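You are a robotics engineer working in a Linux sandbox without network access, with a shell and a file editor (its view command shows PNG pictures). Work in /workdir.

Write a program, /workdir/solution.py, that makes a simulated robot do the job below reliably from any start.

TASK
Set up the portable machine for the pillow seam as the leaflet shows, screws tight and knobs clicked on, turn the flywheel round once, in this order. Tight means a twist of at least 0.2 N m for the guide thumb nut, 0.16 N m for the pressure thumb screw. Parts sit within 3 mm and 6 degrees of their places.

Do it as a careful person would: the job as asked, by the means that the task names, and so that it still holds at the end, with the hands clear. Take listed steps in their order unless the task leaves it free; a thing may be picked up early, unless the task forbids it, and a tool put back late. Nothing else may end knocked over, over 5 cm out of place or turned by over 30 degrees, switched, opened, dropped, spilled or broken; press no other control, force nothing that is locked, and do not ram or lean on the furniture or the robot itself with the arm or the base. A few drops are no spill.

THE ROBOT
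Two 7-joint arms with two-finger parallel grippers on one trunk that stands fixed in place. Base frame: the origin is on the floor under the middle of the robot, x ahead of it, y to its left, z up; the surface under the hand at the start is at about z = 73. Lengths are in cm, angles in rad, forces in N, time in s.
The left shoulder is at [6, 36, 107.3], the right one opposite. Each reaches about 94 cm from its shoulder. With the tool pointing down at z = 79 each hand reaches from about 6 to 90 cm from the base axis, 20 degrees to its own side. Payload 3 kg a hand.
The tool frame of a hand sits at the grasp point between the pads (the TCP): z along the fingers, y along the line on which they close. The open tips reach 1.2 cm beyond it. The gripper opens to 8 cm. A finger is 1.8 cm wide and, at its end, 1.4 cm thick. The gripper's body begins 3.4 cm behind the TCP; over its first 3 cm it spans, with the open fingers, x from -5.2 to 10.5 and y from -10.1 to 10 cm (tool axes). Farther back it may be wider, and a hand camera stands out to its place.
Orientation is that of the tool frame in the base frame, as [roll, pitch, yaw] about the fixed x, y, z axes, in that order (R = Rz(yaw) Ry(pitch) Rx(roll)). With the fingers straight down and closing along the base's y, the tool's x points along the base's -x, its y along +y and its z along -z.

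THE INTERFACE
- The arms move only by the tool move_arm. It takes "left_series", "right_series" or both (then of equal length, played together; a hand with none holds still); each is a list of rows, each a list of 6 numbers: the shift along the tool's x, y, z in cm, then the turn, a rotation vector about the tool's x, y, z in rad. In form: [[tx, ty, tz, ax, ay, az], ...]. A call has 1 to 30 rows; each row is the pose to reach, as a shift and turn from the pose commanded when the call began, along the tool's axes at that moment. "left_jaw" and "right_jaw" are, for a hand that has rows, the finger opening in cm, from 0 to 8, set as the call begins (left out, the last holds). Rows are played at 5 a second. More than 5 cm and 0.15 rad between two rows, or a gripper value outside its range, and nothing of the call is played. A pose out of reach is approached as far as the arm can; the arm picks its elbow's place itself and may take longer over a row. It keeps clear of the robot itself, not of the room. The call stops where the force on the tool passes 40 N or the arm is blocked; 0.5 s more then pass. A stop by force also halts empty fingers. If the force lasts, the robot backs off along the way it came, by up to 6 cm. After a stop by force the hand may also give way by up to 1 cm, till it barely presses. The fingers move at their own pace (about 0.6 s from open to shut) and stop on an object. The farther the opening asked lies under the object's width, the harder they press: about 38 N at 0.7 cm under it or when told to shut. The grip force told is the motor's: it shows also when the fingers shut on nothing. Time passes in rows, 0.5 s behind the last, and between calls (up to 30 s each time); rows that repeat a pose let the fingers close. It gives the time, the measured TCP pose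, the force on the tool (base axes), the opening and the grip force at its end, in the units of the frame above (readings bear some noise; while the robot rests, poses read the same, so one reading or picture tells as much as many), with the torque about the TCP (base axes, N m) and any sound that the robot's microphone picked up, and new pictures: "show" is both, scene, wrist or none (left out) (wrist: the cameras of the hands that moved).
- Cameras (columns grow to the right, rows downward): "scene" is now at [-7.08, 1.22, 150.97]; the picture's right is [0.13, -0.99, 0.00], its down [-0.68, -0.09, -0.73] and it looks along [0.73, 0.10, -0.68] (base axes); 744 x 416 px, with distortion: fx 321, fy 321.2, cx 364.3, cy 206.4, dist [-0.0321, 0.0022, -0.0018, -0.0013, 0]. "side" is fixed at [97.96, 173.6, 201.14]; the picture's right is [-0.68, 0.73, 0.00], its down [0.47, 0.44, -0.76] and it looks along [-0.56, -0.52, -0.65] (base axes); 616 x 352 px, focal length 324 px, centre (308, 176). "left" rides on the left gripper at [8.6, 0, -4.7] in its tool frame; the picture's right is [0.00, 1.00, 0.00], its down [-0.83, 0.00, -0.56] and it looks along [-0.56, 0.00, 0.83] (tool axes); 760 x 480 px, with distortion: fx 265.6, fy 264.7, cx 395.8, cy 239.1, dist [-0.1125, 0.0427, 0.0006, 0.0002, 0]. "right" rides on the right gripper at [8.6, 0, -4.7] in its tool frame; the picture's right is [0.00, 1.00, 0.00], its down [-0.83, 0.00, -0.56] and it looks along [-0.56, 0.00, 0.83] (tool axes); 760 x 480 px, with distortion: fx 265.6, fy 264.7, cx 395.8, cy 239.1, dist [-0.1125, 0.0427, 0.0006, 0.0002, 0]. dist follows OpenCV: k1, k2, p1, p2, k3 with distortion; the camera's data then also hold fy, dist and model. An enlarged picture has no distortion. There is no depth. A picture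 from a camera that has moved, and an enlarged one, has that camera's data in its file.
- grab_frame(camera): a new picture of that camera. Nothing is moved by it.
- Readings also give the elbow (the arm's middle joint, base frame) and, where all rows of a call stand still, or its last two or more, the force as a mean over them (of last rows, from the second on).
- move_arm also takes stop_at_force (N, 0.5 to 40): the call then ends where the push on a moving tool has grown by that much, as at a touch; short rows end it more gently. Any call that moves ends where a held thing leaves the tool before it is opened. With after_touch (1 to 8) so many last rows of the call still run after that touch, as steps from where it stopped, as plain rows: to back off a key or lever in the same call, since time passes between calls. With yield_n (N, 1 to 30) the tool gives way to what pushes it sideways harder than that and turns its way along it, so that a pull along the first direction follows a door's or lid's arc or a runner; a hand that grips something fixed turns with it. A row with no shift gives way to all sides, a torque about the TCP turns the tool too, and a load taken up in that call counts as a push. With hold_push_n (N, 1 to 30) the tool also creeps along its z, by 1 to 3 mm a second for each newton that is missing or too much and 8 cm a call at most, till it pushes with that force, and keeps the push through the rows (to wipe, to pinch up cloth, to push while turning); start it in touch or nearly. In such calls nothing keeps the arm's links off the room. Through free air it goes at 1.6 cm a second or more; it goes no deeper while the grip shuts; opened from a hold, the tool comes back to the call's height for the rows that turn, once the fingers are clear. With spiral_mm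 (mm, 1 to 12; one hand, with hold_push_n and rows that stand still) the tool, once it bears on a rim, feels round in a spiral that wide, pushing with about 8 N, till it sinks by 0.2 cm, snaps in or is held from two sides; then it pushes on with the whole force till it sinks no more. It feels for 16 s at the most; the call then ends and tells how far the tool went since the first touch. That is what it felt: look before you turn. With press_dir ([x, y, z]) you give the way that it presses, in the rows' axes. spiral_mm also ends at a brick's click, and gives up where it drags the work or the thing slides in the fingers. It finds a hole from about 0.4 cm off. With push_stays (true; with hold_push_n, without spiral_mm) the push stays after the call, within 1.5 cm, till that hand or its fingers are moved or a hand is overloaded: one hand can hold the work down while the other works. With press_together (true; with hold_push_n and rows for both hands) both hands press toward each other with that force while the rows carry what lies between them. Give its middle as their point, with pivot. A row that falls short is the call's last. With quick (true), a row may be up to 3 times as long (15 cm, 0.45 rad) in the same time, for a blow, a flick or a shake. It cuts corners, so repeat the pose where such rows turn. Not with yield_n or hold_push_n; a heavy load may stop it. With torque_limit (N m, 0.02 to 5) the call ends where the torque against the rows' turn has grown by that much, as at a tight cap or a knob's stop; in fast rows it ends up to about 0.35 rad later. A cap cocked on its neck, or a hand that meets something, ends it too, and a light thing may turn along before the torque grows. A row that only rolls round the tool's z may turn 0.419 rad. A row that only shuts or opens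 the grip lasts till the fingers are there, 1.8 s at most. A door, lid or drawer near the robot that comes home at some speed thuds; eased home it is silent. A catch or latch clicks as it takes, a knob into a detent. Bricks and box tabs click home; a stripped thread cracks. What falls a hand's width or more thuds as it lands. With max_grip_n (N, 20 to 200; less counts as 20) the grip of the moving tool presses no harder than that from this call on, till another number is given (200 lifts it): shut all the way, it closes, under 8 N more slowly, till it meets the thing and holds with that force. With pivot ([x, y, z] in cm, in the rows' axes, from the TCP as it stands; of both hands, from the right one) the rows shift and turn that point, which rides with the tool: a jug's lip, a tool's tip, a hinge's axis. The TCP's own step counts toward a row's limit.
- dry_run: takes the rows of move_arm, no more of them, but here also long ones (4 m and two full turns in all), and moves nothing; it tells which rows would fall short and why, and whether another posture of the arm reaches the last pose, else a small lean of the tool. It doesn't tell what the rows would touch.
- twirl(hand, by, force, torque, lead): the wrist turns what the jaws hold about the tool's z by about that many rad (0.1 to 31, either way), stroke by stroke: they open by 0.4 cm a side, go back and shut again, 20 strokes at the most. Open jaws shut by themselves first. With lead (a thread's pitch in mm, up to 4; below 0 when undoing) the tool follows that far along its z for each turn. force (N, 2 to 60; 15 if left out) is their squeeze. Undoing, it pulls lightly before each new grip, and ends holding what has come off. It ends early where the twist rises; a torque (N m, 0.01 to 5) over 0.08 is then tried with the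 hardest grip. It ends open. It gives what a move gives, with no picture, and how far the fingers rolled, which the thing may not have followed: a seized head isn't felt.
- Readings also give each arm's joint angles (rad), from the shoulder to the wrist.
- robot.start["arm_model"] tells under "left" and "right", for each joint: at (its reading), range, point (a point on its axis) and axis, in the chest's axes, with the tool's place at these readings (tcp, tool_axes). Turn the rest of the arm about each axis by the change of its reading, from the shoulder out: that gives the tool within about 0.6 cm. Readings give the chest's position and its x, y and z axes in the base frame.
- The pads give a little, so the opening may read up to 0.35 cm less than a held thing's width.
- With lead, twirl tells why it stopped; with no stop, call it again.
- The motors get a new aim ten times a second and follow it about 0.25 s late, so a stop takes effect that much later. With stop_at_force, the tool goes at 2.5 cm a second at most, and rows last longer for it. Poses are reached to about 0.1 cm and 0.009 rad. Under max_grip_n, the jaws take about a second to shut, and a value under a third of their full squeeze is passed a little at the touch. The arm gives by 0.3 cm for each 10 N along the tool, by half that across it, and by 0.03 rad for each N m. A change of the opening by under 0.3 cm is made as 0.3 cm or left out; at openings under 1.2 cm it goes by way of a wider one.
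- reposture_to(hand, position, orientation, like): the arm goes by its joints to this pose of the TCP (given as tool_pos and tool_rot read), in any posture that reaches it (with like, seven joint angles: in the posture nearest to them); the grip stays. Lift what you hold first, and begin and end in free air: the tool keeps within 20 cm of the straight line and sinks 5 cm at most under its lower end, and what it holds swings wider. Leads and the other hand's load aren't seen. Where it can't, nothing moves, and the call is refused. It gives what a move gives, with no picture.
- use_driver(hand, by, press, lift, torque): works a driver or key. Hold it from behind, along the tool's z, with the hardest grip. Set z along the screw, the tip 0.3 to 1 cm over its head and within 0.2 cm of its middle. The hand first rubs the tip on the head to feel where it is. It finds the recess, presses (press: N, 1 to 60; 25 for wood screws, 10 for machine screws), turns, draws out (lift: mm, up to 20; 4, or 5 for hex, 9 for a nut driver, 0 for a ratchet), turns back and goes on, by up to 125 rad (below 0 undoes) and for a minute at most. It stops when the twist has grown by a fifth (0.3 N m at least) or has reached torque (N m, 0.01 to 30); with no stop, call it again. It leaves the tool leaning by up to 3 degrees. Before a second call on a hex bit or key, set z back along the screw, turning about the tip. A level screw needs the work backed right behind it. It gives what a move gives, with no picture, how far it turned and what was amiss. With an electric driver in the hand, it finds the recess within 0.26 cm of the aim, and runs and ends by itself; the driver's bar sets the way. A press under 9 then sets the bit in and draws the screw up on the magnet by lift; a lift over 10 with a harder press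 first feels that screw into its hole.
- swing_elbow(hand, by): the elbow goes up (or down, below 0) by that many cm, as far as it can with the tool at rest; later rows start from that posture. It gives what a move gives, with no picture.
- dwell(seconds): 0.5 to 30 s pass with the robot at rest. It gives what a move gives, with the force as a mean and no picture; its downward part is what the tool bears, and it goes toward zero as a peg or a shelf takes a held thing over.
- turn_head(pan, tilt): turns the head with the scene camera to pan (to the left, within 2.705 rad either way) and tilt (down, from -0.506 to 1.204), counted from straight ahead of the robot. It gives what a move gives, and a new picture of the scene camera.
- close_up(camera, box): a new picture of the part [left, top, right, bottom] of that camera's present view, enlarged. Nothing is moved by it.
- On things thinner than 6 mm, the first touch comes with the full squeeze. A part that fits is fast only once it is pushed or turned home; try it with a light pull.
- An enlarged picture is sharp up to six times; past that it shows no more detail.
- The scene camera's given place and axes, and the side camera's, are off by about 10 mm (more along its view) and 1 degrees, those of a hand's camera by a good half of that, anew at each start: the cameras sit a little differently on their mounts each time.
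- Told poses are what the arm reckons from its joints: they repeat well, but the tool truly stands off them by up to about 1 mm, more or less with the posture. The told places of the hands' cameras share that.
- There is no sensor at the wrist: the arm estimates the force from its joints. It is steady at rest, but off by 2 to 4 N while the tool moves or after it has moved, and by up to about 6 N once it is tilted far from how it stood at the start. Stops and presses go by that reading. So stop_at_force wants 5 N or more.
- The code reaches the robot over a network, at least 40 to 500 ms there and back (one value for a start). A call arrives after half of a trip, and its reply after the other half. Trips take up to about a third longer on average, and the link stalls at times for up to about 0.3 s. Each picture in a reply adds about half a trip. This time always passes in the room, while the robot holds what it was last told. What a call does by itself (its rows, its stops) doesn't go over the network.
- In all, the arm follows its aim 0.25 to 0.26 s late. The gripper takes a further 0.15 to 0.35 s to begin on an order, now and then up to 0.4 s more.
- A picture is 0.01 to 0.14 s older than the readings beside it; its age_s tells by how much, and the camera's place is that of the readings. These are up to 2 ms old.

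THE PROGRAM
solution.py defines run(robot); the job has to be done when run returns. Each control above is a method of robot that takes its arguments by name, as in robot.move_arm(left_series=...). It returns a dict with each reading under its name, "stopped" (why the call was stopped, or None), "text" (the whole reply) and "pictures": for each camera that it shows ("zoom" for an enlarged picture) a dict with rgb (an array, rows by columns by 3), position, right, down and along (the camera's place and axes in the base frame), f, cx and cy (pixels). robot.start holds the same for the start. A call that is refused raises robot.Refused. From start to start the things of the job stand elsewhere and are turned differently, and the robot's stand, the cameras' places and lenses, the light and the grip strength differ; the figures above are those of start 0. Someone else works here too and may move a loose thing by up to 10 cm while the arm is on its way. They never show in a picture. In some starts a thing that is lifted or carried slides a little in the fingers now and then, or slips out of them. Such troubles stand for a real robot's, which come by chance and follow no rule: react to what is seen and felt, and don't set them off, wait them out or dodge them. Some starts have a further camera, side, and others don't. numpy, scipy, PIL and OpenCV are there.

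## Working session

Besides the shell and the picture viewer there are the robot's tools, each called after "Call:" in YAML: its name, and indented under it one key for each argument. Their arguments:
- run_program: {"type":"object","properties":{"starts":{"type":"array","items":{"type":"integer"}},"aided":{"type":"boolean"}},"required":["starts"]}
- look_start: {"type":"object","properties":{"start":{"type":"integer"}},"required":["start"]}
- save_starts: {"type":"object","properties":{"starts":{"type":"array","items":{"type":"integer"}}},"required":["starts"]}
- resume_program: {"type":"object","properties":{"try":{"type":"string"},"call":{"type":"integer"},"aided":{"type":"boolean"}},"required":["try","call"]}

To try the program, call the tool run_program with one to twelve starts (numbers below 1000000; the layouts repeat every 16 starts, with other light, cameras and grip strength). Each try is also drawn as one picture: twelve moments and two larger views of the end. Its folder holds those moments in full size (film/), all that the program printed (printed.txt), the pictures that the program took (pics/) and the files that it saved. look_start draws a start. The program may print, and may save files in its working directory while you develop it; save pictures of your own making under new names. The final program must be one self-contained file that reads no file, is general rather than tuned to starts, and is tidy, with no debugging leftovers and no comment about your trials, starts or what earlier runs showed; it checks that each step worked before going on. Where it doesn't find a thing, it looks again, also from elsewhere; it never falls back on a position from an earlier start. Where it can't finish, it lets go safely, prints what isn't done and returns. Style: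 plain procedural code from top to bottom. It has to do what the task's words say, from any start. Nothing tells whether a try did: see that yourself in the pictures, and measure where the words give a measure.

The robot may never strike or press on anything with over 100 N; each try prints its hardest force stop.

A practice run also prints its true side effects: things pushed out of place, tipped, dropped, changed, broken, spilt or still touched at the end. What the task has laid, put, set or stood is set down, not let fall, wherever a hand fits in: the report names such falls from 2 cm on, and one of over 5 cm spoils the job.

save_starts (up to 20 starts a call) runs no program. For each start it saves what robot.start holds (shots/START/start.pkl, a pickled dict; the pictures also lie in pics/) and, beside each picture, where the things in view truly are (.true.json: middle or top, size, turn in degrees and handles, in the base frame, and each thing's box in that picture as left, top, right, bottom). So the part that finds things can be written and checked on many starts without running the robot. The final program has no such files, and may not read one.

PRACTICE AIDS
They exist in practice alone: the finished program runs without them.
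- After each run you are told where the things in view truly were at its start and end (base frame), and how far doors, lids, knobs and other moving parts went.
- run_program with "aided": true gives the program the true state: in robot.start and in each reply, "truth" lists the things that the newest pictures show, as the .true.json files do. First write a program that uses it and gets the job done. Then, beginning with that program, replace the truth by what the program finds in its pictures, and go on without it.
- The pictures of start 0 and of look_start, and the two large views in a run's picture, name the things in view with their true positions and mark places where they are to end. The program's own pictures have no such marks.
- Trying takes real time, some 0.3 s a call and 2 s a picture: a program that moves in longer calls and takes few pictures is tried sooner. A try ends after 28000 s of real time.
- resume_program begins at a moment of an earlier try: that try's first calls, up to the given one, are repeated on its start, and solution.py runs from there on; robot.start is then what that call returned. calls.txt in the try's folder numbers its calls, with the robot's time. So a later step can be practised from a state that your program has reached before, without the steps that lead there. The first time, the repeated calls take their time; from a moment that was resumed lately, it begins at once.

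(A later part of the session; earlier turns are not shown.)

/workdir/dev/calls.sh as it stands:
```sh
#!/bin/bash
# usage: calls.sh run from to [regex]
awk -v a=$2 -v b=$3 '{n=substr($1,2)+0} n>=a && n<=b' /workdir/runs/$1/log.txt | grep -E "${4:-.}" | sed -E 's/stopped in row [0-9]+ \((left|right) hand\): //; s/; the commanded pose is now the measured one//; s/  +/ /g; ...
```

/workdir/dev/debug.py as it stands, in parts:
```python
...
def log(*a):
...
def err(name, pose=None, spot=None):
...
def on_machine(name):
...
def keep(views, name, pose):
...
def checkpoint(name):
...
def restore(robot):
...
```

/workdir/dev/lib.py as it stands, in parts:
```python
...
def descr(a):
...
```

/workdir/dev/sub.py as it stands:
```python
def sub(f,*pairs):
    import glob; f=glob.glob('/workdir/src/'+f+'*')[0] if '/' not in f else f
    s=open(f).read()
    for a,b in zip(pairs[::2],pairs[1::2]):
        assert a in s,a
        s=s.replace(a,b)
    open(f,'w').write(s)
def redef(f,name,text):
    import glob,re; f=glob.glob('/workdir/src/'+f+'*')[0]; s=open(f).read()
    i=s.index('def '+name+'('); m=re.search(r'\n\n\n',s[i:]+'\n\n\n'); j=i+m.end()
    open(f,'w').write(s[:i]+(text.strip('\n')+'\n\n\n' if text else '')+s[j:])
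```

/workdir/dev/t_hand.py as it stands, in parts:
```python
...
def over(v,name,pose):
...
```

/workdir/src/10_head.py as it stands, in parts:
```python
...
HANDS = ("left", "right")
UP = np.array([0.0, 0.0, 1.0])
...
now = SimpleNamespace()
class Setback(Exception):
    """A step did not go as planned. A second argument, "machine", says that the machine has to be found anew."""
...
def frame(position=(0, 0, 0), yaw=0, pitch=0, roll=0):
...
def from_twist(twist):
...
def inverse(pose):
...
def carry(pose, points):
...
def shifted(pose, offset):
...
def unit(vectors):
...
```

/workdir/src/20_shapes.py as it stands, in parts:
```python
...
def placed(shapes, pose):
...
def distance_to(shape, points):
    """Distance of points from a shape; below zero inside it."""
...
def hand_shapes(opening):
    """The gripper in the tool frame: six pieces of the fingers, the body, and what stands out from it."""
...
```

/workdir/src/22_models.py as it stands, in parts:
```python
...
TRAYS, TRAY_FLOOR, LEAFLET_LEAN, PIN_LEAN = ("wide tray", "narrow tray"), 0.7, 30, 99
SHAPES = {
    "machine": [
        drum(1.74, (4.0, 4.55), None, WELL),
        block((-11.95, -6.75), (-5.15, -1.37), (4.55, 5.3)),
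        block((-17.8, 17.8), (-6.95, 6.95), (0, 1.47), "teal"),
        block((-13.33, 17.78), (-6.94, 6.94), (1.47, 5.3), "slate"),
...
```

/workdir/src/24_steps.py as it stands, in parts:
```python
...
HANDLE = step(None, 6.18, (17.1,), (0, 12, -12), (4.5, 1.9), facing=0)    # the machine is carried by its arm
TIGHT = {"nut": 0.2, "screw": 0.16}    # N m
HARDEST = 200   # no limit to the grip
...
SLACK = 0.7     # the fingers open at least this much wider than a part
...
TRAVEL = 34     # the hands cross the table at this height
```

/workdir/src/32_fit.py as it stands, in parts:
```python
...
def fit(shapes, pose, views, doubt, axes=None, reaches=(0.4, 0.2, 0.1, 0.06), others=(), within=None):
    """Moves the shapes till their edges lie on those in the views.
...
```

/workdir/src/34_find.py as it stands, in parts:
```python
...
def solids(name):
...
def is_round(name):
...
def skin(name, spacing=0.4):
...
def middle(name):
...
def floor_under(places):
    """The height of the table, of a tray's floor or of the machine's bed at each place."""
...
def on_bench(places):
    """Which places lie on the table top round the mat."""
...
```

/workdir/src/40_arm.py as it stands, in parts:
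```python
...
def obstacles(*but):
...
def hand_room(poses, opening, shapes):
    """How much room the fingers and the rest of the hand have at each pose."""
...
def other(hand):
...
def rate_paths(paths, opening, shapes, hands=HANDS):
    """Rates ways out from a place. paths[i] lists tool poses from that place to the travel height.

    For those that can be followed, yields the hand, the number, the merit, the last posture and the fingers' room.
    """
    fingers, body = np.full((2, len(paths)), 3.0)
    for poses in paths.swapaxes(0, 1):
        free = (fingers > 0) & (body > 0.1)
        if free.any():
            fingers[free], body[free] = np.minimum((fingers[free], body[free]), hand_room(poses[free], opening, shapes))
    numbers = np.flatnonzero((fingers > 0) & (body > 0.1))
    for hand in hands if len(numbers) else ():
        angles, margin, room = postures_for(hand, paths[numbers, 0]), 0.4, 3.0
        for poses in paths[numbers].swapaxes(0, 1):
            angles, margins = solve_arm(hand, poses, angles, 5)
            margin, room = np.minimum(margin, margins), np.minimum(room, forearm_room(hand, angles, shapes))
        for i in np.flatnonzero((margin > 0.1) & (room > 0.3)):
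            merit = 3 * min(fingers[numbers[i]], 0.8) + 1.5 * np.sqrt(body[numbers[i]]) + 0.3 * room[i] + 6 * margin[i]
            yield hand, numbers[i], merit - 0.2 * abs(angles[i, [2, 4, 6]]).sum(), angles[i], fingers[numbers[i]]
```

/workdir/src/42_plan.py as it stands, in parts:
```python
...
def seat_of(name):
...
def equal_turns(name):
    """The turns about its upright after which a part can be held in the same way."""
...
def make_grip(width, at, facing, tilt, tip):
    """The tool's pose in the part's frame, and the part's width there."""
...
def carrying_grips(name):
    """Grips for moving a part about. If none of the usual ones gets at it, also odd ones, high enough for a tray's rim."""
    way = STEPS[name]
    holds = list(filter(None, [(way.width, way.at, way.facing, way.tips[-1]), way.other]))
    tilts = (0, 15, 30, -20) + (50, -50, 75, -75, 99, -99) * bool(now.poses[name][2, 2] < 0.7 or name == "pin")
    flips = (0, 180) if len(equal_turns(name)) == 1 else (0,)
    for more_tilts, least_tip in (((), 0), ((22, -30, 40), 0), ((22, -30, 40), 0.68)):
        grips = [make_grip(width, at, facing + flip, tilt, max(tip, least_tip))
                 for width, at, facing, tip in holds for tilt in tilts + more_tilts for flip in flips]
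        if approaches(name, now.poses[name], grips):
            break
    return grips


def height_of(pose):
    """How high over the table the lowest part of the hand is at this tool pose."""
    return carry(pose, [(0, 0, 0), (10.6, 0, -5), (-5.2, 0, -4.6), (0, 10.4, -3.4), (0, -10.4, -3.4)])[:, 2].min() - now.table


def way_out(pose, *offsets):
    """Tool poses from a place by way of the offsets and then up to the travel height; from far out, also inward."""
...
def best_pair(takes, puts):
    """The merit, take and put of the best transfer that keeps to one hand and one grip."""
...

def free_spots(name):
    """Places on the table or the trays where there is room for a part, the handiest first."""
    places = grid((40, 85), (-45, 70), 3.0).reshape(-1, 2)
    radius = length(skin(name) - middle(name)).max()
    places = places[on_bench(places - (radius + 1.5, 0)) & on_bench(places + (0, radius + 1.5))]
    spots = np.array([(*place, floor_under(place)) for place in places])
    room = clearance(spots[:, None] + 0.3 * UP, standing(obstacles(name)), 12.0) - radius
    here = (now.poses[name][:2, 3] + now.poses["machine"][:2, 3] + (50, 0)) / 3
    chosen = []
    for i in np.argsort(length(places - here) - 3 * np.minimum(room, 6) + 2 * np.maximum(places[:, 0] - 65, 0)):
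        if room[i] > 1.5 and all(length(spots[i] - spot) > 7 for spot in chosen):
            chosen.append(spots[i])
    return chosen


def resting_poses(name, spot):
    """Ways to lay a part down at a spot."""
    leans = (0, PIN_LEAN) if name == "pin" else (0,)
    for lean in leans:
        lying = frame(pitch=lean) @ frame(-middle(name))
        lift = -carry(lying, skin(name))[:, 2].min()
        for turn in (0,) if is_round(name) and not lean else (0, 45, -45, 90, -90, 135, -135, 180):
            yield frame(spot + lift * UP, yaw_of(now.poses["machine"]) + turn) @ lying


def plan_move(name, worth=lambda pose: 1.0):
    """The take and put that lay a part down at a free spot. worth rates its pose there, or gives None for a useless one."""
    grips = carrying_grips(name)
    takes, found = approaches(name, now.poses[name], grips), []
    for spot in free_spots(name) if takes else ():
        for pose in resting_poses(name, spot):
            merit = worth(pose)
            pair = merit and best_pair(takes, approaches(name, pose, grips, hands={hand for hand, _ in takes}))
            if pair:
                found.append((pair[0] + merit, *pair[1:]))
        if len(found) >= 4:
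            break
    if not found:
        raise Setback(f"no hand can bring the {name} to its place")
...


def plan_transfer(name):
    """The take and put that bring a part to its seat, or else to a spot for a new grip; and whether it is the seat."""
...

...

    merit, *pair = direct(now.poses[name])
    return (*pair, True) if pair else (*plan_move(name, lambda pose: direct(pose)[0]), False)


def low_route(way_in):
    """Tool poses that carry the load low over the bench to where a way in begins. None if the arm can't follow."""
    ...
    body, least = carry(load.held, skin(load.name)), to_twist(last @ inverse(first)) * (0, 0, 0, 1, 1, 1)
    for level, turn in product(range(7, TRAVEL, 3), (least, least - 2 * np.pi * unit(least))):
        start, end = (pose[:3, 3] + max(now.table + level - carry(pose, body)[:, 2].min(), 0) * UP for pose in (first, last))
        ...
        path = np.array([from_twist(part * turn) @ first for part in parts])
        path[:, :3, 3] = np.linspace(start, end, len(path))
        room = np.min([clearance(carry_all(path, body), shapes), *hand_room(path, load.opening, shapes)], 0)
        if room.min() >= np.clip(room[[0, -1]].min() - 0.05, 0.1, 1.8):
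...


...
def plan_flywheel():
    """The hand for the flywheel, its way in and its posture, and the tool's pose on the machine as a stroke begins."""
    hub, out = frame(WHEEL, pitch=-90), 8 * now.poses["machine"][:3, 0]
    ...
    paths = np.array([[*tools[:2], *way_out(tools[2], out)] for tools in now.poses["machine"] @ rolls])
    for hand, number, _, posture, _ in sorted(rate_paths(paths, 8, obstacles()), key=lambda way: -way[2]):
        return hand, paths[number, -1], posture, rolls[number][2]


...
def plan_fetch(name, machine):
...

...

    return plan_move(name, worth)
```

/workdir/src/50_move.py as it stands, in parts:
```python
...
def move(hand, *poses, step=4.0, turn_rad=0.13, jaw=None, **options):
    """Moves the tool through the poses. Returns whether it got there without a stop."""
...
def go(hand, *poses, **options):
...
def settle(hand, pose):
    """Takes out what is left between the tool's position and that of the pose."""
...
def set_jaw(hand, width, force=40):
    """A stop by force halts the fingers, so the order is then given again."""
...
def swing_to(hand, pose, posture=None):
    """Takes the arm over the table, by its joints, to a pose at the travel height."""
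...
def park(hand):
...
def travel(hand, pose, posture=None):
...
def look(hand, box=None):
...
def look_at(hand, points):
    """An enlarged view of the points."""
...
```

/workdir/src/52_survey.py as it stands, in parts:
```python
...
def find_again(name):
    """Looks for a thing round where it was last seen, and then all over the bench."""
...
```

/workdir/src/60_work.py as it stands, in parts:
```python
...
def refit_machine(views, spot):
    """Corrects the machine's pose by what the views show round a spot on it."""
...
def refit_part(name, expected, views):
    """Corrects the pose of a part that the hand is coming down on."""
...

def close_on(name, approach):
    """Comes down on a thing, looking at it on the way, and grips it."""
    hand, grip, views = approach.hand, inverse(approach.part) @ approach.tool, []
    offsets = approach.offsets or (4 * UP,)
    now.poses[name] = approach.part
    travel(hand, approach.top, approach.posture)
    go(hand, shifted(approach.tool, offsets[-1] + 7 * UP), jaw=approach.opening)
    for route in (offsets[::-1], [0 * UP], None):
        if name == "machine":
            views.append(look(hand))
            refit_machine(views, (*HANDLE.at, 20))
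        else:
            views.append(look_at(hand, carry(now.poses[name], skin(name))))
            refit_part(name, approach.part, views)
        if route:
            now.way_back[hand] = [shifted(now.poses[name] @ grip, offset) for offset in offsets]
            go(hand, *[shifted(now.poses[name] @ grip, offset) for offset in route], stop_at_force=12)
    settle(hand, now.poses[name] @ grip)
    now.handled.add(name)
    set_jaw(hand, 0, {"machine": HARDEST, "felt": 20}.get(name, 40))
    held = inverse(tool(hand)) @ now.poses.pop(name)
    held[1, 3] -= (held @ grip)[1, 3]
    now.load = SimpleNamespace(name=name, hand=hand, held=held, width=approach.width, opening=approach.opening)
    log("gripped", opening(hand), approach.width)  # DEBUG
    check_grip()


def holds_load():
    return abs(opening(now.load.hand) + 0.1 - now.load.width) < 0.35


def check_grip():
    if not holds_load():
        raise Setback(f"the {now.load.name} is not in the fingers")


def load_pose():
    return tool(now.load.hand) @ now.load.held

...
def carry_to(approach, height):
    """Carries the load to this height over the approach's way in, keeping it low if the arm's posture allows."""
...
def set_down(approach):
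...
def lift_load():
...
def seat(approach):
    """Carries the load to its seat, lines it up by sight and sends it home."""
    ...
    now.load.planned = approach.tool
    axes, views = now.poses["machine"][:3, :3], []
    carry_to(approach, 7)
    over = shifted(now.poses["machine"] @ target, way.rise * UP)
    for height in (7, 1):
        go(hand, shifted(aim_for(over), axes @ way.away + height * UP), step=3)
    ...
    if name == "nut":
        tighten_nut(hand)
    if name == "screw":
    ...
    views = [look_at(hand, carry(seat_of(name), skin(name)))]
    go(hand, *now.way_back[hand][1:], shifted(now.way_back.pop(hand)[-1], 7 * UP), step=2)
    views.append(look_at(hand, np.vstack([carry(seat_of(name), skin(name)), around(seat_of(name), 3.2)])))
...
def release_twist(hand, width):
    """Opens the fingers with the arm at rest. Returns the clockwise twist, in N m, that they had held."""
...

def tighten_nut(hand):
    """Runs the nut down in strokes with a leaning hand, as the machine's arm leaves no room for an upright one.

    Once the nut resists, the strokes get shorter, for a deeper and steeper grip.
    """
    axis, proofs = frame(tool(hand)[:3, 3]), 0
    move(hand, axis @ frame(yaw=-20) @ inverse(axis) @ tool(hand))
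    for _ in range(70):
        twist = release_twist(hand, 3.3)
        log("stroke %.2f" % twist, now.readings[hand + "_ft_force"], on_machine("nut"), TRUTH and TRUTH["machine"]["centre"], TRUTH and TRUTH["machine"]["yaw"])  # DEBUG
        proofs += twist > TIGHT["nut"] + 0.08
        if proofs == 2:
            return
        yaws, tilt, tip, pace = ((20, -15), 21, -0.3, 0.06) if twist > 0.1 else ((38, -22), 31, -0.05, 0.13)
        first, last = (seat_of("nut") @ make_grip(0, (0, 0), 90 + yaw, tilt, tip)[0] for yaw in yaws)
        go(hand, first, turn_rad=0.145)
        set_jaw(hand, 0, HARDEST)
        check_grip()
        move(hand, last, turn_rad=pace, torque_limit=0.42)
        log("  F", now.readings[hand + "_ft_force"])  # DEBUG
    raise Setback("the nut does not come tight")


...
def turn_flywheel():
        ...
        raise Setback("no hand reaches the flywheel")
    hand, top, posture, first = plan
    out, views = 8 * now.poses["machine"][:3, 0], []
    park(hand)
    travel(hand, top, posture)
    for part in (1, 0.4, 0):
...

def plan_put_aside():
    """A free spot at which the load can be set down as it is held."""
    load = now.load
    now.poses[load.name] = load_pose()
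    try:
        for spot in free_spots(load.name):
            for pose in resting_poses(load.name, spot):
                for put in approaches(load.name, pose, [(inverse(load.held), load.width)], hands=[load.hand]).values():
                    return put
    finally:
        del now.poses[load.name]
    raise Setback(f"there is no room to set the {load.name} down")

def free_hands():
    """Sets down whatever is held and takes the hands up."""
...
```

View /workdir/runs/030_start96/film.png

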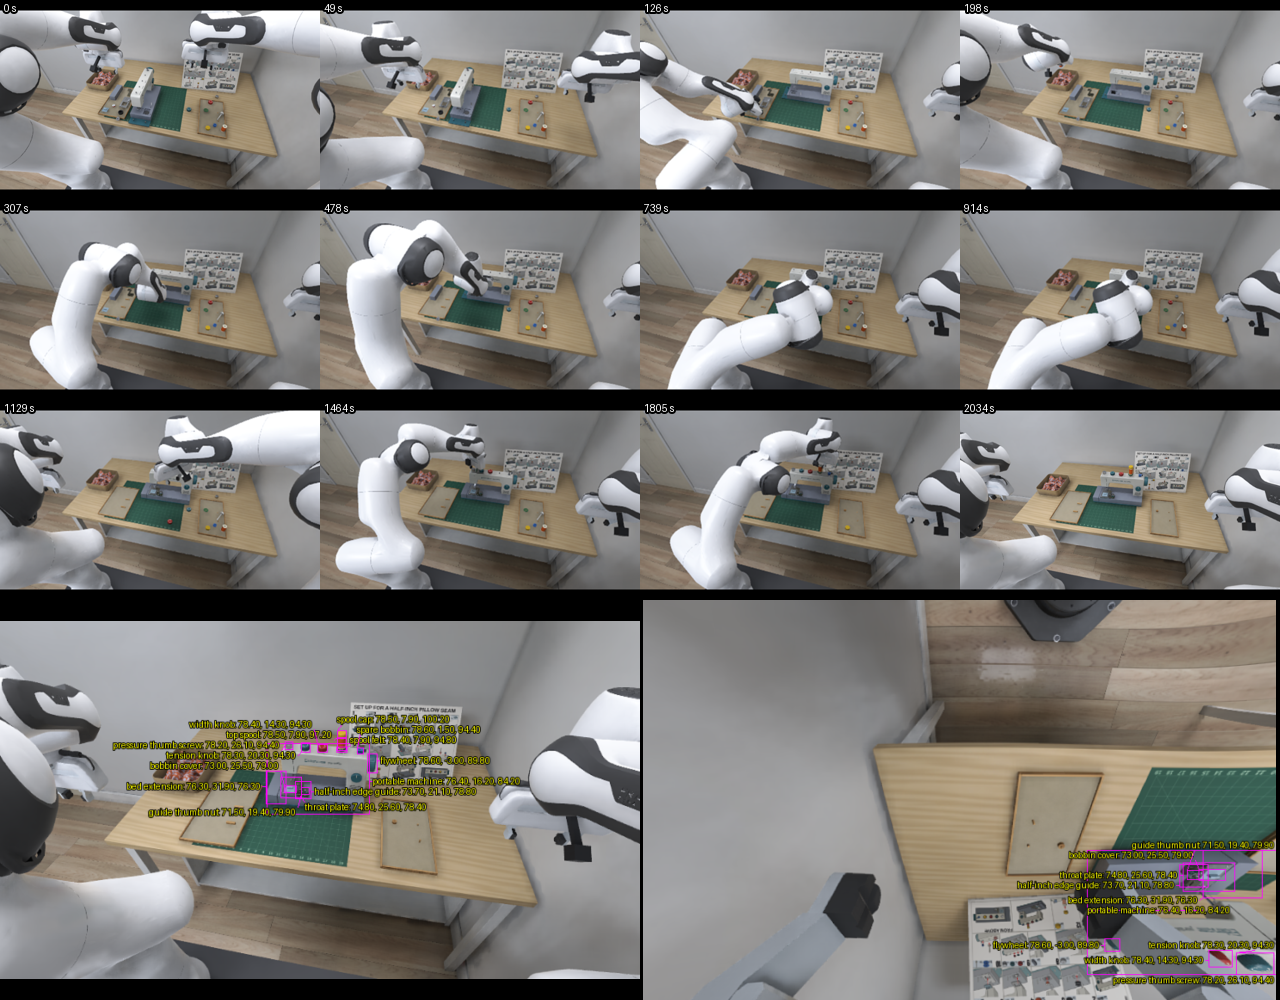

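```bash
cd /workdir; dev/calls.sh 030_start96 522 552; echo; dev/calls.sh 029_start96 455 492 "stroke|stopped"; echo;  dev/calls.sh 029_start105 440 508 "stroke|stopped"; for r in runs/02[678]*; do echo $r; grep -E "stroke [0-9-]|torque" $r/log.txt | grep -v strokes | tail -6 | cut -c1-150; done
```

```text
[522 969s] stroke -0.12 [-0.5, -0.7, 1.4] [-0.01 -0. -0.6] yaw 54 tilt 0 [76.6, 16.2, 84.2] -89.0
[525 976s] F [-5.8, -1.3, 0.9]
[526 978s] stroke 0.07 [-0.8, 0.4, 0.7] [-0.01 -0.1 -0.6] yaw -6 tilt 0 [76.6, 16.2, 84.2] -89.0
[529 985s] F [-5.6, -0.3, 1.8]
[530 987s] stroke 0.34 [-1.2, 1.1, 0.3] [-0.01 -0.1 -0.6] yaw -30 tilt 0 [76.6, 16.2, 84.2] -89.0
[533 996s] F [0.0, -1.7, 2.1]
[534 998s] stroke 0.27 [0.0, -0.5, 1.3] [-0.01 -0. -0.6] yaw -30 tilt 0 [76.5, 16.2, 84.2] -89.0
[537 1003s] stopped row 3 (left hand): the torque grew by the amount [1.2, 0.8, 0.8] short by [-0.03 0.02 0.03]
[537 1003s] F [1.2, 0.8, 0.8]
[538 1004s] stroke -0.23 [1.0, 0.1, 0.6] [-0.01 -0. -0.6] yaw -30 tilt 0 [76.5, 16.2, 84.2] -89.0
[541 1010s] stopped row 6 (left hand): the torque grew by the amount [-2.0, -4.4, 0.2] short by [-0.08 0. -0.04]
[541 1010s] F [-2.0, -4.4, 0.2]
[542 1013s] stroke 0.00 [-0.9, -1.1, 0.3] [-0.01 -0. -0.6] yaw -30 tilt 0 [76.5, 16.2, 84.2] -89.0
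[545 1019s] F [-0.6, -1.2, 2.9]
[546 1021s] stroke 0.29 [-0.8, 1.2, 1.2] [-0.01 -0. -0.6] yaw -31 tilt 0 [76.5, 16.2, 84.2] -89.0
[551 1028s] machine 0.82 [-0.12 0.11 0.05 0. 0. 0.36] ERR [0.01 -0.03 -0.05] yaw -0.3
[551 1028s] SEATED nut 0.72 [0.06 -0.04 0.03 0.52 -0.03 0.] true [-0.01 -0. -0.6] yaw -31 tilt 0
[551 1028s] ===== extension
[552 1030s] plan extension l(67,54) y-0 t28 m7.3 l(74,32) y1 t28 m3.4 True

[455 870s] stroke 0.01 [0.2, -1.0, -0.9] [-0.02 -0.06 -0.6] yaw 35 tilt 0 [76.5, 16.2, 84.2] -90.0
[459 879s] stroke 0.12 [1.5, -0.3, -0.2] [-0.02 -0.06 -0.6] yaw -20 tilt 0 [76.5, 16.2, 84.2] -90.0
[463 888s] stroke 0.19 [-2.5, -2.3, 0.2] [-0.02 -0.06 -0.6] yaw -33 tilt 0 [76.5, 16.2, 84.2] -90.0
[467 899s] stroke 0.14 [0.5, -1.5, -0.1] [-0.02 -0.06 -0.6] yaw -34 tilt 0 [76.5, 16.2, 84.2] -90.0
[471 908s] stroke 0.33 [-1.2, 0.9, 1.4] [-0.02 -0.06 -0.6] yaw -35 tilt 0 [76.5, 16.2, 84.2] -90.0
[475 918s] stroke 0.39 [-1.0, 0.1, 1.5] [-0.02 -0.06 -0.6] yaw -36 tilt 0 [76.5, 16.2, 84.2] -90.0

[442 938s] stroke 0.13 [1.9, 0.8, 1.0] [0.06 -0.02 -0.5] yaw -7 tilt 0 [76.5, 9.4, 84.2] -91.0
[446 948s] stroke 0.02 [1.4, 1.0, 0.7] [0.06 -0.02 -0.5] yaw -67 tilt 0 [76.5, 9.4, 84.2] -91.0
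[450 959s] stroke -0.04 [-0.9, -0.3, 1.2] [0.06 -0.02 -0.6] yaw 233 tilt 0 [76.5, 9.4, 84.2] -91.0
[454 970s] stroke 0.03 [1.6, 0.2, 1.9] [0.06 -0.02 -0.6] yaw 174 tilt 0 [76.5, 9.4, 84.2] -91.0
[458 981s] stroke -0.03 [0.7, 2.1, 1.3] [0.06 -0.02 -0.6] yaw 114 tilt 0 [76.5, 9.4, 84.2] -91.0
[462 991s] stroke 0.04 [1.8, 0.3, 1.1] [-0.03 -0.12 -0.6] yaw 54 tilt 0 [76.6, 9.4, 84.2] -91.0
[465 998s] stopped row 6 (left hand): the torque grew by the amount [-0.3, -0.5, 0.5] short by [0.06 0. 0.09]
[466 1001s] stroke 0.07 [-0.4, 2.1, 0.1] [-0.03 -0.12 -0.6] yaw 27 tilt 0 [76.6, 9.4, 84.2] -91.0
[469 1006s] stopped row 2 (left hand): the torque grew by the amount [-0.3, -2.9, 2.3] short by [-0.04 0.18 0.01]
[470 1008s] stroke -0.13 [-1.5, -1.5, 0.8] [-0.03 -0.12 -0.6] yaw 27 tilt 0 [76.6, 9.4, 84.2] -91.0
[474 1018s] stroke 0.04 [1.4, -0.1, 1.9] [-0.04 -0.02 -0.6] yaw 26 tilt 0 [76.5, 9.4, 84.2] -91.0
[477 1025s] stopped row 7 (left hand): the torque grew by the amount [1.4, 4.2, 1.5] short by [0. -0.11 0.14]
[478 1028s] stroke 0.13 [0.7, 1.0, 1.6] [-0.03 -0.12 -0.6] yaw 26 tilt 0 [76.5, 9.4, 84.2] -91.0
[481 1034s] stopped row 7 (left hand): the torque grew by the amount [2.9, -3.4, 1.3] short by [0.07 -0.08 0.04]
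[482 1036s] stroke 0.01 [-0.9, 0.4, 1.0] [-0.02 -0.06 -0.6] yaw 24 tilt 0 [76.5, 9.5, 84.2] -90.0
[486 1048s] stroke 0.02 [0.6, 1.5, 0.9] [-0.02 -0.06 -0.6] yaw 24 tilt 0 [76.5, 9.5, 84.2] -90.0
[490 1059s] stroke 0.28 [2.1, -0.1, 1.1] [-0.02 -0.06 -0.6] yaw 23 tilt 0 [76.5, 9.5, 84.2] -90.0
[494 1070s] stroke 0.09 [-0.9, 0.7, 1.5] [0.07 -0.12 -0.6] yaw 24 tilt 0 [76.5, 9.5, 84.2] -91.0
[498 1080s] stroke 0.12 [0.6, 0.6, 0.9] [-0.04 -0.02 -0.6] yaw 15 tilt 0 [76.5, 9.4, 84.2] -91.0
[502 1091s] stroke 0.22 [1.0, 0.8, 0.4] [-0.04 -0.02 -0.6] yaw 15 tilt 0 [76.5, 9.4, 84.2] -91.0
[506 1103s] stroke 0.25 [-0.9, 1.5, 1.5] [-0.03 -0.12 -0.6] yaw 14 tilt 0 [76.6, 9.4, 84.2] -91.0
runs/026_start8
runs/027_start2
runs/027_start4
runs/027_start7
runs/027_start8
runs/028_start2
runs/028_start4
runs/028_start7
runs/028_start8
```

```bash
cd /workdir && cat > /tmp/e3.py <<'EOF'
exec(open('dev/sub.py').read())
redef('60','tighten_nut','''
def tighten_nut(hand):
    """Runs the nut down in strokes with a leaning hand, as the machine's arm leaves no room for an upright one.

    Once the nut resists, the strokes get shorter, for a deeper and steeper grip.
    """
    axis, proofs = frame(tool(hand)[:3, 3]), 0
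    through = move(hand, axis @ frame(yaw=-20) @ inverse(axis) @ tool(hand))
    for _ in range(70):
        twist = release_twist(hand, 3.3)
        log("stroke %.2f" % twist, now.readings[hand + "_ft_force"], on_machine("nut"), TRUTH and TRUTH["machine"]["centre"], TRUTH and TRUTH["machine"]["yaw"])  # DEBUG
        proofs += twist > TIGHT["nut"] + 0.04 or not through
        if proofs == 4:
            return
        yaws, tilt, tip, pace = ((20, -15), 21, -0.3, 0.06) if proofs or twist > 0.1 else ((38, -22), 31, -0.05, 0.13)
        first, last = (seat_of("nut") @ make_grip(0, (0, 0), 90 + yaw, tilt, tip)[0] for yaw in yaws)
        go(hand, first, turn_rad=0.145)
        set_jaw(hand, 0, HARDEST)
        check_grip()
        through = move(hand, last, turn_rad=pace, torque_limit=0.5) or "torque" not in now.readings["stopped"]
    raise Setback("the nut does not come tight")
''')
sub('40','''    For those that can be followed, yields the hand, the number, the merit, the last posture and the fingers' room.
''','''    For each hand that can follow one, yields an approach: its merit, both its ends, the posture at its top and the
    room that the fingers have.
''','''            yield hand, numbers[i], merit - 0.2 * abs(angles[i, [2, 4, 6]]).sum(), angles[i], fingers[numbers[i]]''',
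'''            yield SimpleNamespace(hand=hand, number=numbers[i], merit=merit - 0.2 * abs(angles[i, [2, 4, 6]]).sum(),
                                  tool=paths[numbers[i], 0], top=paths[numbers[i], -1], posture=angles[i], room=fingers[numbers[i]])''')
redef('42','approaches','''
def with_grip(approach, grip, offsets):
    """Completes an approach by the pose of the part, the opening of the fingers and the offsets of its way out."""
    vars(approach).update(part=approach.tool @ inverse(grip[0]), width=grip[1], offsets=offsets,
                          opening=round(grip[1] + SLACK + min(approach.room, 1.0), 1))
    return approach


def approaches(name, pose, grips, offsets=(), hands=HANDS):
    """The best way for each hand and grip to a part at this pose: {(hand, number of the grip): approach}."""
    best = {}
    for width in {width for _, width in grips}:
        tools = [(number, pose @ frame(yaw=turn) @ grip[0]) for number, grip in enumerate(grips) if grip[1] == width
                 for turn in equal_turns(name)]
        tools = [(number, at) for number, at in tools if at[2, 2] < 0 and abs(at[2, 1]) < 0.2]
        paths = np.reshape([way_out(at, *offsets) for _, at in tools], (-1, len(offsets) + 5, 4, 4))
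        for way in rate_paths(paths, width + SLACK, obstacles(name), hands):
            key = way.hand, tools[way.number][0]
            way.merit -= 1.5 * key[1] / len(grips) + 4 * abs(way.tool[2, 1])
            if key not in best or way.merit > best[key].merit:
                best[key] = with_grip(way, grips[key[1]], offsets)
    if not best and not offsets and floor_under(pose[:3, 3]) > now.table + 1:
        return approaches(name, pose, grips, (1.5 * UP, 1.5 * UP + now.poses["machine"][:3, :3] @ (0, -8, 2)), hands)
    return best
''')
sub('42','''    for hand, number, _, posture, _ in sorted(rate_paths(paths, 8, obstacles()), key=lambda way: -way[2]):
        return hand, paths[number, -1], posture, rolls[number][2]''','''    way = max(rate_paths(paths, 8, obstacles()), key=lambda way: way.merit, default=None)
    return way and (way, rolls[way.number][2])''',
'''"""The hand for the flywheel, its way in and its posture, and the tool's pose on the machine as a stroke begins."""''','''"""The approach to the flywheel, and the tool's pose on the machine as a stroke begins."""''',
'''def height_of(pose):''','''def all_round_grips(name):
    """Grips on a part's main body from every side, for one that has fallen over."""
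    body, grips = solids(name)[0], []
    sides = [frame(yaw=90)] if body.round else [frame(yaw=yaw) for yaw in (0, 90, 180, 270)] + [frame(roll=90), frame(roll=-90)]
    for past, side, along, tilt in product((0.45, 0.15), sides, (-2.7, 2.7) if body.half[1] > 4 else (0,), range(0, 360, 10)):
        pose = body.pose @ frame((0, along, 0)) @ side @ frame(pitch=tilt) @ frame((past - 1.2) * UP)
        width = round(2 * abs(side[:3, 1]) @ body.half, 2)
        if 2 < width < 6 and distance_to(hand_shapes(width)[6], carry(inverse(pose), skin(name))).min() > 0.8:
            grips.append((pose, width))
    return grips


def height_of(pose):''',
'''* bool(now.poses[name][2, 2] < 0.7 or name == "pin")''','''* (name == "pin")''',
'''def resting_poses(name, spot):
    """Ways to lay a part down at a spot."""
    leans = (0, PIN_LEAN) if name == "pin" else (0,)
    for lean in leans:''','''def resting_poses(name, spot, leans):
    """Ways to lay a part down at a spot."""
    for lean in leans + (PIN_LEAN,) * (name == "pin"):''',
'''def plan_move(name, worth=lambda pose: 1.0):''','''def plan_move(name, grips, worth=lambda pose: 1.0, leans=(0,)):''','''    grips = carrying_grips(name)
    takes, found''','''    takes, found''','resting_poses(name, spot):\n            merit','resting_poses(name, spot, leans):\n            merit',
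'plan_move(name, lambda pose: direct','plan_move(name, carrying_grips(name), lambda pose: direct','return plan_move(name, worth)','return plan_move(name, carrying_grips(name), worth)',
'''    for level, turn in product(range(7, TRAVEL, 3), (least, least - 2 * np.pi * unit(least))):''',
'''    for level, bend, turn in product(range(7, TRAVEL, 3), (0, -8), (least, least - 2 * np.pi * unit(least))):''',
'''np.linspace(start, end, len(path))
''','''np.linspace(start, end, len(path)) + np.outer(np.sin(np.pi * parts), (bend, 0, 0))
        if bend and not on_bench(path[:, :2, 3] - (3, 0)).all():
            continue
''',
'''def low_route(way_in):''','''def meeting_ways(name, giver, given, taken):
    """Approaches of both hands to a part in the air between them, with these grips; None if they can't meet so."""
    toward = (0, -1 if giver == "left" else 1, 0)
    facing = from_twist(np.r_[0, 0, 0, Rotation.align_vectors([toward], [given[0][:3, 2] - taken[0][:3, 2]])[0].as_rotvec()])
    for x, height in product((48, 58), (20, 38)):
        poses = [frame((x, 5, now.table + height), yaw, spin) @ facing for yaw in (0, 25, -25) for spin in range(0, 360, 30)]
        ways = [{}, {}]
        for found, hand, grip in zip(ways, (giver, other(giver)), (given, taken)):
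            paths = np.array([way_out(at, -16 * at[:3, 2]) for at in poses @ grip[0]])
            for way in rate_paths(paths, grip[1] + SLACK, obstacles(name), [hand]):
                found[way.number] = with_grip(way, grip, (-16 * way.tool[:3, 2],))
        pair = best_pair(*ways)
        if pair:
            return pair[1:]
    return None


def plan_handover(name):
    """How one hand takes a part that has fallen over, and passes it to the other, which gets it by its top."""
    grips, aloft, options = all_round_grips(name), frame((now.table + 50) * UP), []
    from_top = [(frame(yaw=turn) @ pose, width) for pose, width in grips for turn in equal_turns(name)[::6]
                if pose[2, 2] < -0.9 and hand_room(shifted(pose, (now.table - 0.2) * UP)[None], width, [])[0] > 0]
    for (_, number), take in approaches(name, now.poses[name], grips).items():
        giver = placed(hand_shapes(take.width), aloft @ grips[number][0])
        for pose, width in from_top:
            fingers, body = np.min(hand_room(aloft @ pose @ [frame(), frame(-2 * UP)], width, giver), 1)
            if fingers > 0.3 and body > 0.8:
                options.append((take.merit + 3 * min(fingers, 1) + body - 10 * pose[2, 2], take, grips[number], (pose, width)))
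    for _, take, given, taken in sorted(options, key=lambda option: -option[0])[:20]:
        ways = meeting_ways(name, take.hand, given, taken)
        if ways:
            return take, *ways
    raise Setback(f"no hand can turn the {name} over")


def low_route(way_in):''')
sub('60','''    hand, top, posture, first = plan
    out, views = 8 * now.poses["machine"][:3, 0], []
    park(hand)
    travel(hand, top, posture)''','''    approach, first = plan
    hand, out, views = approach.hand, 8 * now.poses["machine"][:3, 0], []
    park(hand)
    travel(hand, approach.top, approach.posture)''',
'''    axes, views = now.poses["machine"][:3, :3], []
    carry_to(approach, 7)''','''    axes, views, overview = now.poses["machine"][:3, :3], [], 7 if any(way.away) else 3.5
    carry_to(approach, overview)''','for height in (7, 1):','for height in (overview, 1):','[-1], 7 * UP), step=2)','[-1], overview * UP), step=2)')
redef('60','close_on','''
def close_on(name, approach):
    """Comes down on a thing, looking at it on the way, and grips it."""
    hand, grip, views = approach.hand, inverse(approach.part) @ approach.tool, []
    offsets = approach.offsets or (4 * UP,)
    now.poses[name] = approach.part
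    travel(hand, approach.top, approach.posture)
    go(hand, shifted(approach.tool, offsets[-1] + 7 * UP), jaw=approach.opening)
    for route in (offsets[::-1], [0.5 * UP], None):
        if name == "machine":
            views.append(look(hand))
            refit_machine(views, (*HANDLE.at, 20))
        else:
            views.append(look_at(hand, carry(now.poses[name], skin(name))))
            refit_part(name, approach.part, views)
        if route:
            now.way_back[hand] = [shifted(now.poses[name] @ grip, offset) for offset in offsets]
            go(hand, *[shifted(now.poses[name] @ grip, offset) for offset in route], stop_at_force=12)
    settle(hand, shifted(now.poses[name] @ grip, 0.5 * UP))
    if not move(hand, shifted(tool(hand), -0.5 * UP), step=0.1, stop_at_force=8):
        go(hand, shifted(tool(hand), 0.05 * UP))
    now.handled.add(name)
    now.load = grip_part(name, now.poses[name], approach)
    del now.poses[name]


def grip_part(name, pose, approach):
    """Shuts the fingers on the thing at this pose, and returns it as a load."""
    set_jaw(approach.hand, 0, {"machine": HARDEST, "felt": 20}.get(name, 40))
    held = inverse(tool(approach.hand)) @ pose
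    held[1, 3] -= (held @ inverse(approach.part) @ approach.tool)[1, 3]
    load = SimpleNamespace(name=name, hand=approach.hand, held=held, width=approach.width, opening=approach.opening)
    log("gripped", opening(load.hand), approach.width)  # DEBUG
    if not holds(load):
        set_jaw(load.hand, load.opening)
        raise Setback(f"the fingers missed the {name}")
    return load
''')
sub('60','''def holds_load():
    return abs(opening(now.load.hand) + 0.1 - now.load.width) < 0.35''','''def holds(load):
    return abs(opening(load.hand) + 0.1 - load.width) < 0.35''','holds_load()','holds(now.load)')
redef('60','plan_put_aside','')
sub('42','''def meeting_ways(''','''def plan_put_aside():
    """A free spot at which the load can be set down as it is held: upright if that can be, or else as it comes."""
    load = now.load
    for leans, spot in product(((0,), (12,), (90, 180)), free_spots(load.name, load_pose())):
        puts = [put for pose in resting_poses(load.name, spot, leans)
                for put in approaches(load.name, pose, [(inverse(load.held), load.width)], hands=[load.hand]).values()]
        if puts:
            return max(puts, key=lambda put: put.merit)
    raise Setback(f"there is no room to set the {load.name} down")


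def meeting_ways(''','def free_spots(name):','def free_spots(name, pose):','where there is room for a part, the handiest','where there is room for a part now at this pose, the handiest','(now.poses[name][:2, 3] + now.poses["machine"]','(pose[:2, 3] + now.poses["machine"]','free_spots(name) if','free_spots(name, now.poses[name]) if')
redef('60','mount','''
def hand_over(give, receive):
    """Passes the load to the other hand in the air."""
    name, grip, views = now.load.name, inverse(receive.part) @ receive.tool, []
    carry_to(give, 0)
    swing_to(receive.hand, receive.top, receive.posture)
    now.way_back = {way.hand: [shifted(way.tool, way.offsets[0])] for way in (give, receive)}
    go(give.hand, give.part @ inverse(now.load.held), step=2)
    pose, giver = load_pose(), placed(hand_shapes(give.width), tool(give.hand))
    for back in (16, 6, 2.5):
        go(receive.hand, pose @ grip @ frame(-back * UP), jaw=receive.opening, step=2.5)
        views.append(look_at(receive.hand, carry(pose, skin(name))))
        pose, sure = fit(SHAPES[name], pose, views, (0.25, 0.25, 0.25, 2, 2, 2), None, (0.5, 0.25, 0.12), giver)
        log("offered %.2f" % sure, pose[:3, 3] - load_pose()[:3, 3], err(name, pose)); keep(views[-1:], name, pose)  # DEBUG
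    if sure < 0.25:
        raise Setback(f"the {name} is not where the {give.hand} hand should hold it")
    go(receive.hand, pose @ grip, step=0.3, stop_at_force=10)
    taken = grip_part(name, pose, receive)
    log("both", now.readings["left_ft_force"], now.readings["right_ft_force"])  # DEBUG
    set_jaw(give.hand, give.opening)
    now.load = taken
    for hand in (give.hand, receive.hand):
        go(hand, *now.way_back.pop(hand), step=2)
    park(give.hand)


def set_upright(name):
    """Stands a part up again. A round one on its side is tipped up by one hand; others pass from hand to hand."""
    if is_round(name) and now.poses[name][2, 2] > -0.5:
        take, put = plan_move(name, all_round_grips(name), leans=(0, 12))
        log("plan up", name, descr(take), descr(put))  # DEBUG
        close_on(name, take)
        lift_load()
    else:
        take, give, receive = plan_handover(name)
        log("plan over", name, descr(take), descr(give), descr(receive))  # DEBUG
        close_on(name, take)
        lift_load()
        hand_over(give, receive)
        put = plan_put_aside()
    set_down(put)
    find_again(name)


def mount(name):
    """Brings a part to its seat, by way of the table where it needs another grip or the other hand."""
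    for _ in range(5):
        if now.poses[name][2, 2] < 0.7 and name != "pin":
            set_upright(name)
            continue
        take, put, seated = plan_transfer(name)
        log("plan", name, descr(take), descr(put), seated)  # DEBUG
        close_on(name, take)
        lift_load()
        if seated:
            return seat(put)
        set_down(put)
    raise Setback(f"no grip on the {name} suits its place")
''')
EOF
python3 /tmp/e3.py && cat > dev/t_flip.py <<'EOF'
exec(open('/workdir/dev/lib.py').read())
vars(now).update(pickle.load(open('runs/029_start96/state_case.pkl','rb'))); print(now.calls); now.poses['wall']=now.poses['mat']
for name,lean,roll in [('case',180,0),('case',90,0),('bobbin',90,0),('spool',90,0),('screw',90,0),('nut',90,0),('nut',180,0),('plate',180,0),('cover',180,28),('guide',180,0),('extension',180,0),('extension',90,0),('cap',180,0)]:
    old=now.poses[name]; lying=frame(yaw=37*len(name),pitch=lean,roll=roll)@frame(-middle(name))
    now.poses[name]=shifted(lying,(56,12,now.table-carry(lying,skin(name))[:,2].min())); t=time.time()
    try:
        r=plan_move(name,all_round_grips(name),leans=(0,12)) if is_round(name) and lean==90 else plan_handover(name)
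        print(name,lean,[descr(a) for a in r],[a.width for a in r],'z %.0f'%r[-1].tool[2,3],'up %.2f'%r[-1].part[2,2],'%.0fs'%(time.time()-t)); 
        if len(r)==3: print('    ',r[1].tool[:3,2],r[2].tool[:3,2],r[1].posture.round(1),r[2].posture.round(1))
    except Setback as e: print(name,lean,e,'%.0fs'%(time.time()-t))
    now.poses[name]=old
EOF
python3 dev/t_flip.py; python3 -c "import scipy,sys;print(scipy.__version__,sys.version)"
```

```text
91
case 180 ['r(56,12) y43 t-0 m8.3', 'r(48,5) y-90 t-90 m7.7', 'l(48,6) y-114 t114 m7.8'] [np.float64(3.4), np.float64(3.4), np.float64(3.4)] z 93 up -0.00 4s
     [ 0.  1. -0.] [ 0. -1.  0.] [-0.2 -0.2  0.3  2.5  1.7  1.5  0.8] [-0.3 -0.2  0.1  2.5  1.5  1.8 -0.7]
case 90 ['r(56,12) y148 t-50 m6.4', 'r(61,9) y45 t28 m6.9'] [np.float64(3.4), np.float64(3.4)] z 75 up 0.98 5s
bobbin 90 ['r(55,11) y42 t30 m6.4', 'r(61,9) y135 t-48 m6.2'] [np.float64(2.04), np.float64(2.04)] z 75 up 0.98 6s
spool 90 ['r(54,12) y5 t20 m7.4', 'r(61,9) y135 t-58 m7.1'] [np.float64(2.6), np.float64(2.6)] z 78 up 0.98 9s
screw 90 ['l(55,12) y-175 t-50 m6.0', 'l(61,9) y-0 t28 m6.6'] [np.float64(2.62), np.float64(2.62)] z 75 up 0.98 6s
nut 90 ['l(56,13) y111 t-50 m5.9', 'l(61,9) y-0 t28 m6.5'] [np.float64(2.56), np.float64(2.56)] z 75 up 0.98 5s
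nut 180 ['l(56,12) y-24 t-0 m8.3', 'l(48,5) y45 t-45 m7.8', 'r(48,3) y-90 t-90 m7.8'] [np.float64(2.56), np.float64(2.56), np.float64(2.56)] z 93 up -0.00 4s
     [-0. -1. -0.] [ 0.  1. -0.] [-0.3 -0.3  0.1  2.5  1.5  1.7 -0.7] [-0.2 -0.2  0.3  2.5  1.6  1.6  0.8]
plate 180 ['r(56,15) y95 t0 m7.3', 'r(48,4) y90 t90 m7.5', 'l(48,6) y90 t-90 m7.8'] [np.float64(5.6), np.float64(5.6), np.float64(5.6)] z 90 up -0.00 1s
     [ 0.  1. -0.] [ 0. -1.  0.] [-0.1 -0.3  0.2  2.5  1.7  1.5 -2.2] [-0.4 -0.2  0.2  2.5  1.4  1.7  0.8]
cover 180 ['r(56,12) y95 t-22 m7.8', 'r(49,5) y101 t54 m7.9', 'l(48,6) y90 t-90 m7.8'] [np.float64(3.9), np.float64(3.9), np.float64(3.9)] z 93 up 0.00 6s
     [-0.766  0.643 -0.   ] [ 0. -1. -0.] [-0.2  0.8  0.6  1.2  1.   2.  -0.3] [-0.3 -0.2  0.1  2.5  1.4  1.7  0.8]
guide 180 ['l(57,14) y5 t-0 m7.8', 'l(46,5) y90 t-90 m7.7', 'r(46,4) y-90 t-90 m7.9'] [np.float64(2.72), np.float64(2.72), np.float64(4.45)] z 93 up -0.00 6s
     [ 0. -1. -0.] [-0.  1.  0.] [-0.2 -0.2  0.1  2.6  1.5  1.7  1.3] [-0.1 -0.3  0.2  2.6  1.7  1.6 -0.2]
extension 180 ['r(55,10) y63 t-0 m8.1', 'r(48,6) y-90 t-90 m7.7', 'l(48,8) y-90 t90 m7.5'] [np.float64(4.26), np.float64(4.26), np.float64(4.26)] z 90 up 0.00 10s
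     [-0.  1.  0.] [-0. -1. -0.] [-0.1 -0.2  0.3  2.5  1.7  1.5  0.8] [-0.4 -0.2  0.2  2.5  1.5  1.8 -2.2]
extension 90 ['r(55,9) y63 t20 m7.6', 'r(51,4) y131 t61 m7.6', 'l(48,8) y23 t-47 m8.1'] [np.float64(3.78), np.float64(3.78), np.float64(4.26)] z 96 up 0.27 16s
     [-0.47   0.747 -0.47 ] [-0.47  -0.747 -0.47 ] [-0.2  0.3  0.5  1.7  0.9  1.6 -2.4] [-0.1  0.2  0.1  1.8  0.8  1.8 -0.1]
cap 180 ['l(56,12) y-24 t-0 m8.3', 'l(48,5) y45 t-45 m7.8', 'r(48,4) y-90 t-90 m7.7'] [np.float64(2.92), np.float64(2.92), np.float64(2.92)] z 93 up -0.00 4s
     [-0. -1. -0.] [ 0.  1. -0.] [-0.3 -0.3  0.1  2.5  1.5  1.7 -0.7] [-0.2 -0.2  0.3  2.5  1.7  1.6  0.8]
1.16.1 3.13.15 (main, Aug  5 2026, 12:25:43) [GCC 15.3.0]
```

```bash
cd /workdir && cat > /tmp/x_flip.py <<'EOF'
def run(robot):
    global find_again
    restore(robot); now.poses["wall"] = now.poses["mat"]; real_find = find_again
    for name in ("tension knob", "screw", "cap", "case", "extension", "cover", "nut", "plate"):
        log("=====", "flip " + name)
        F = frame((0, 0, 2 * middle(name)[2]), pitch=180); old = SHAPES[name]
        try:
            for attempt in range(2):
                try:
                    SHAPES[name] = placed(old, F); skin.cache_clear(); now.poses[name] = now.poses[name] @ inverse(F); find_again = lambda n: None
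                    try: set_upright(name)
                    except Setback: free_hands(); raise
                    finally:
                        SHAPES[name] = old; skin.cache_clear(); find_again = real_find
                        if name in now.poses: now.poses[name] = now.poses[name] @ F
                    break
                except Setback as e:
                    log("SETBACK", e); find_again(name)
            guess = now.poses[name]; log("LOOK", name, err(name))
            try: find_again(name)
            except Setback: now.poses[name] = guess
        except (Setback, robot.Refused) as e:
            log("SETBACK", e); free_hands()
        checkpoint("flipped " + name)
EOF
python3 dev/build.py --state runs/029_start96/state_case.pkl --extra /tmp/x_flip.py
```

```text
resume at call 91
```

Call:
resume_program:
  try: "029_start96"
  call: 91
  aided: true

```text
start 96: the program ran to its end; ended at 830 s after 449 calls; force stops 2, the hardest at 65 N; side effects: none; picture: runs/031_start96/film.png
truly, at the start (base frame, cm): portable machine middle [62.8, 28.0, 84.2], turned 1.0 degrees; bobbin case middle [51.8, 43.0, 74.4], turned -90.0 degrees; wound bobbin middle [56.5, 50.5, 74.3], turned 9.0 degrees; throat plate middle [61.3, 43.5, 74.7], turned -90.0 degrees; bobbin cover middle [51.8, 54.7, 74.5], turned -90.0 degrees; half-inch edge guide middle [72.6, 44.0, 74.3], turned -90.0 degrees; bed extension middle [69.2, 54.0, 75.6], turned -90.0 degrees; spool felt middle [66.8, -13.5, 74.7], turned -90.0 degrees; top spool middle [53.0, -24.0, 75.9], turned 144.0 degrees; spare bobbin middle [55.4, -19.2, 74.3], turned -5.0 degrees; guide thumb nut middle [46.4, 42.5, 74.0], turned 92.0 degrees; pressure thumb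 screw middle [83.4, -21.5, 73.8], turned 113.0 degrees; tension knob middle [65.7, -2.1, 73.8], turned 170.0 degrees; width knob middle [75.5, -16.6, 74.5], turned -126.0 degrees; spool holder pin middle [63.4, -22.5, 74.5], turned -148.0 degrees; spool cap middle [52.3, -14.9, 74.3], turned 59.0 degrees
truly, at the end (base frame, cm): 
solution.py:1718: UserWarning: Gimbal lock detected. Setting third angle to zero since it is not possible to uniquely determine all angles.
  swing_to(receive.hand, receive.top, receive.posture)
solution.py:1859: RuntimeWarning: invalid value encountered in arccos
  return "ERR %s tilt %.0f/%d" % (carry(pose, middle(name)) - t["centre"], np.degrees(np.arccos(min(1, pose[2, 2]))), t["tilt"])
```

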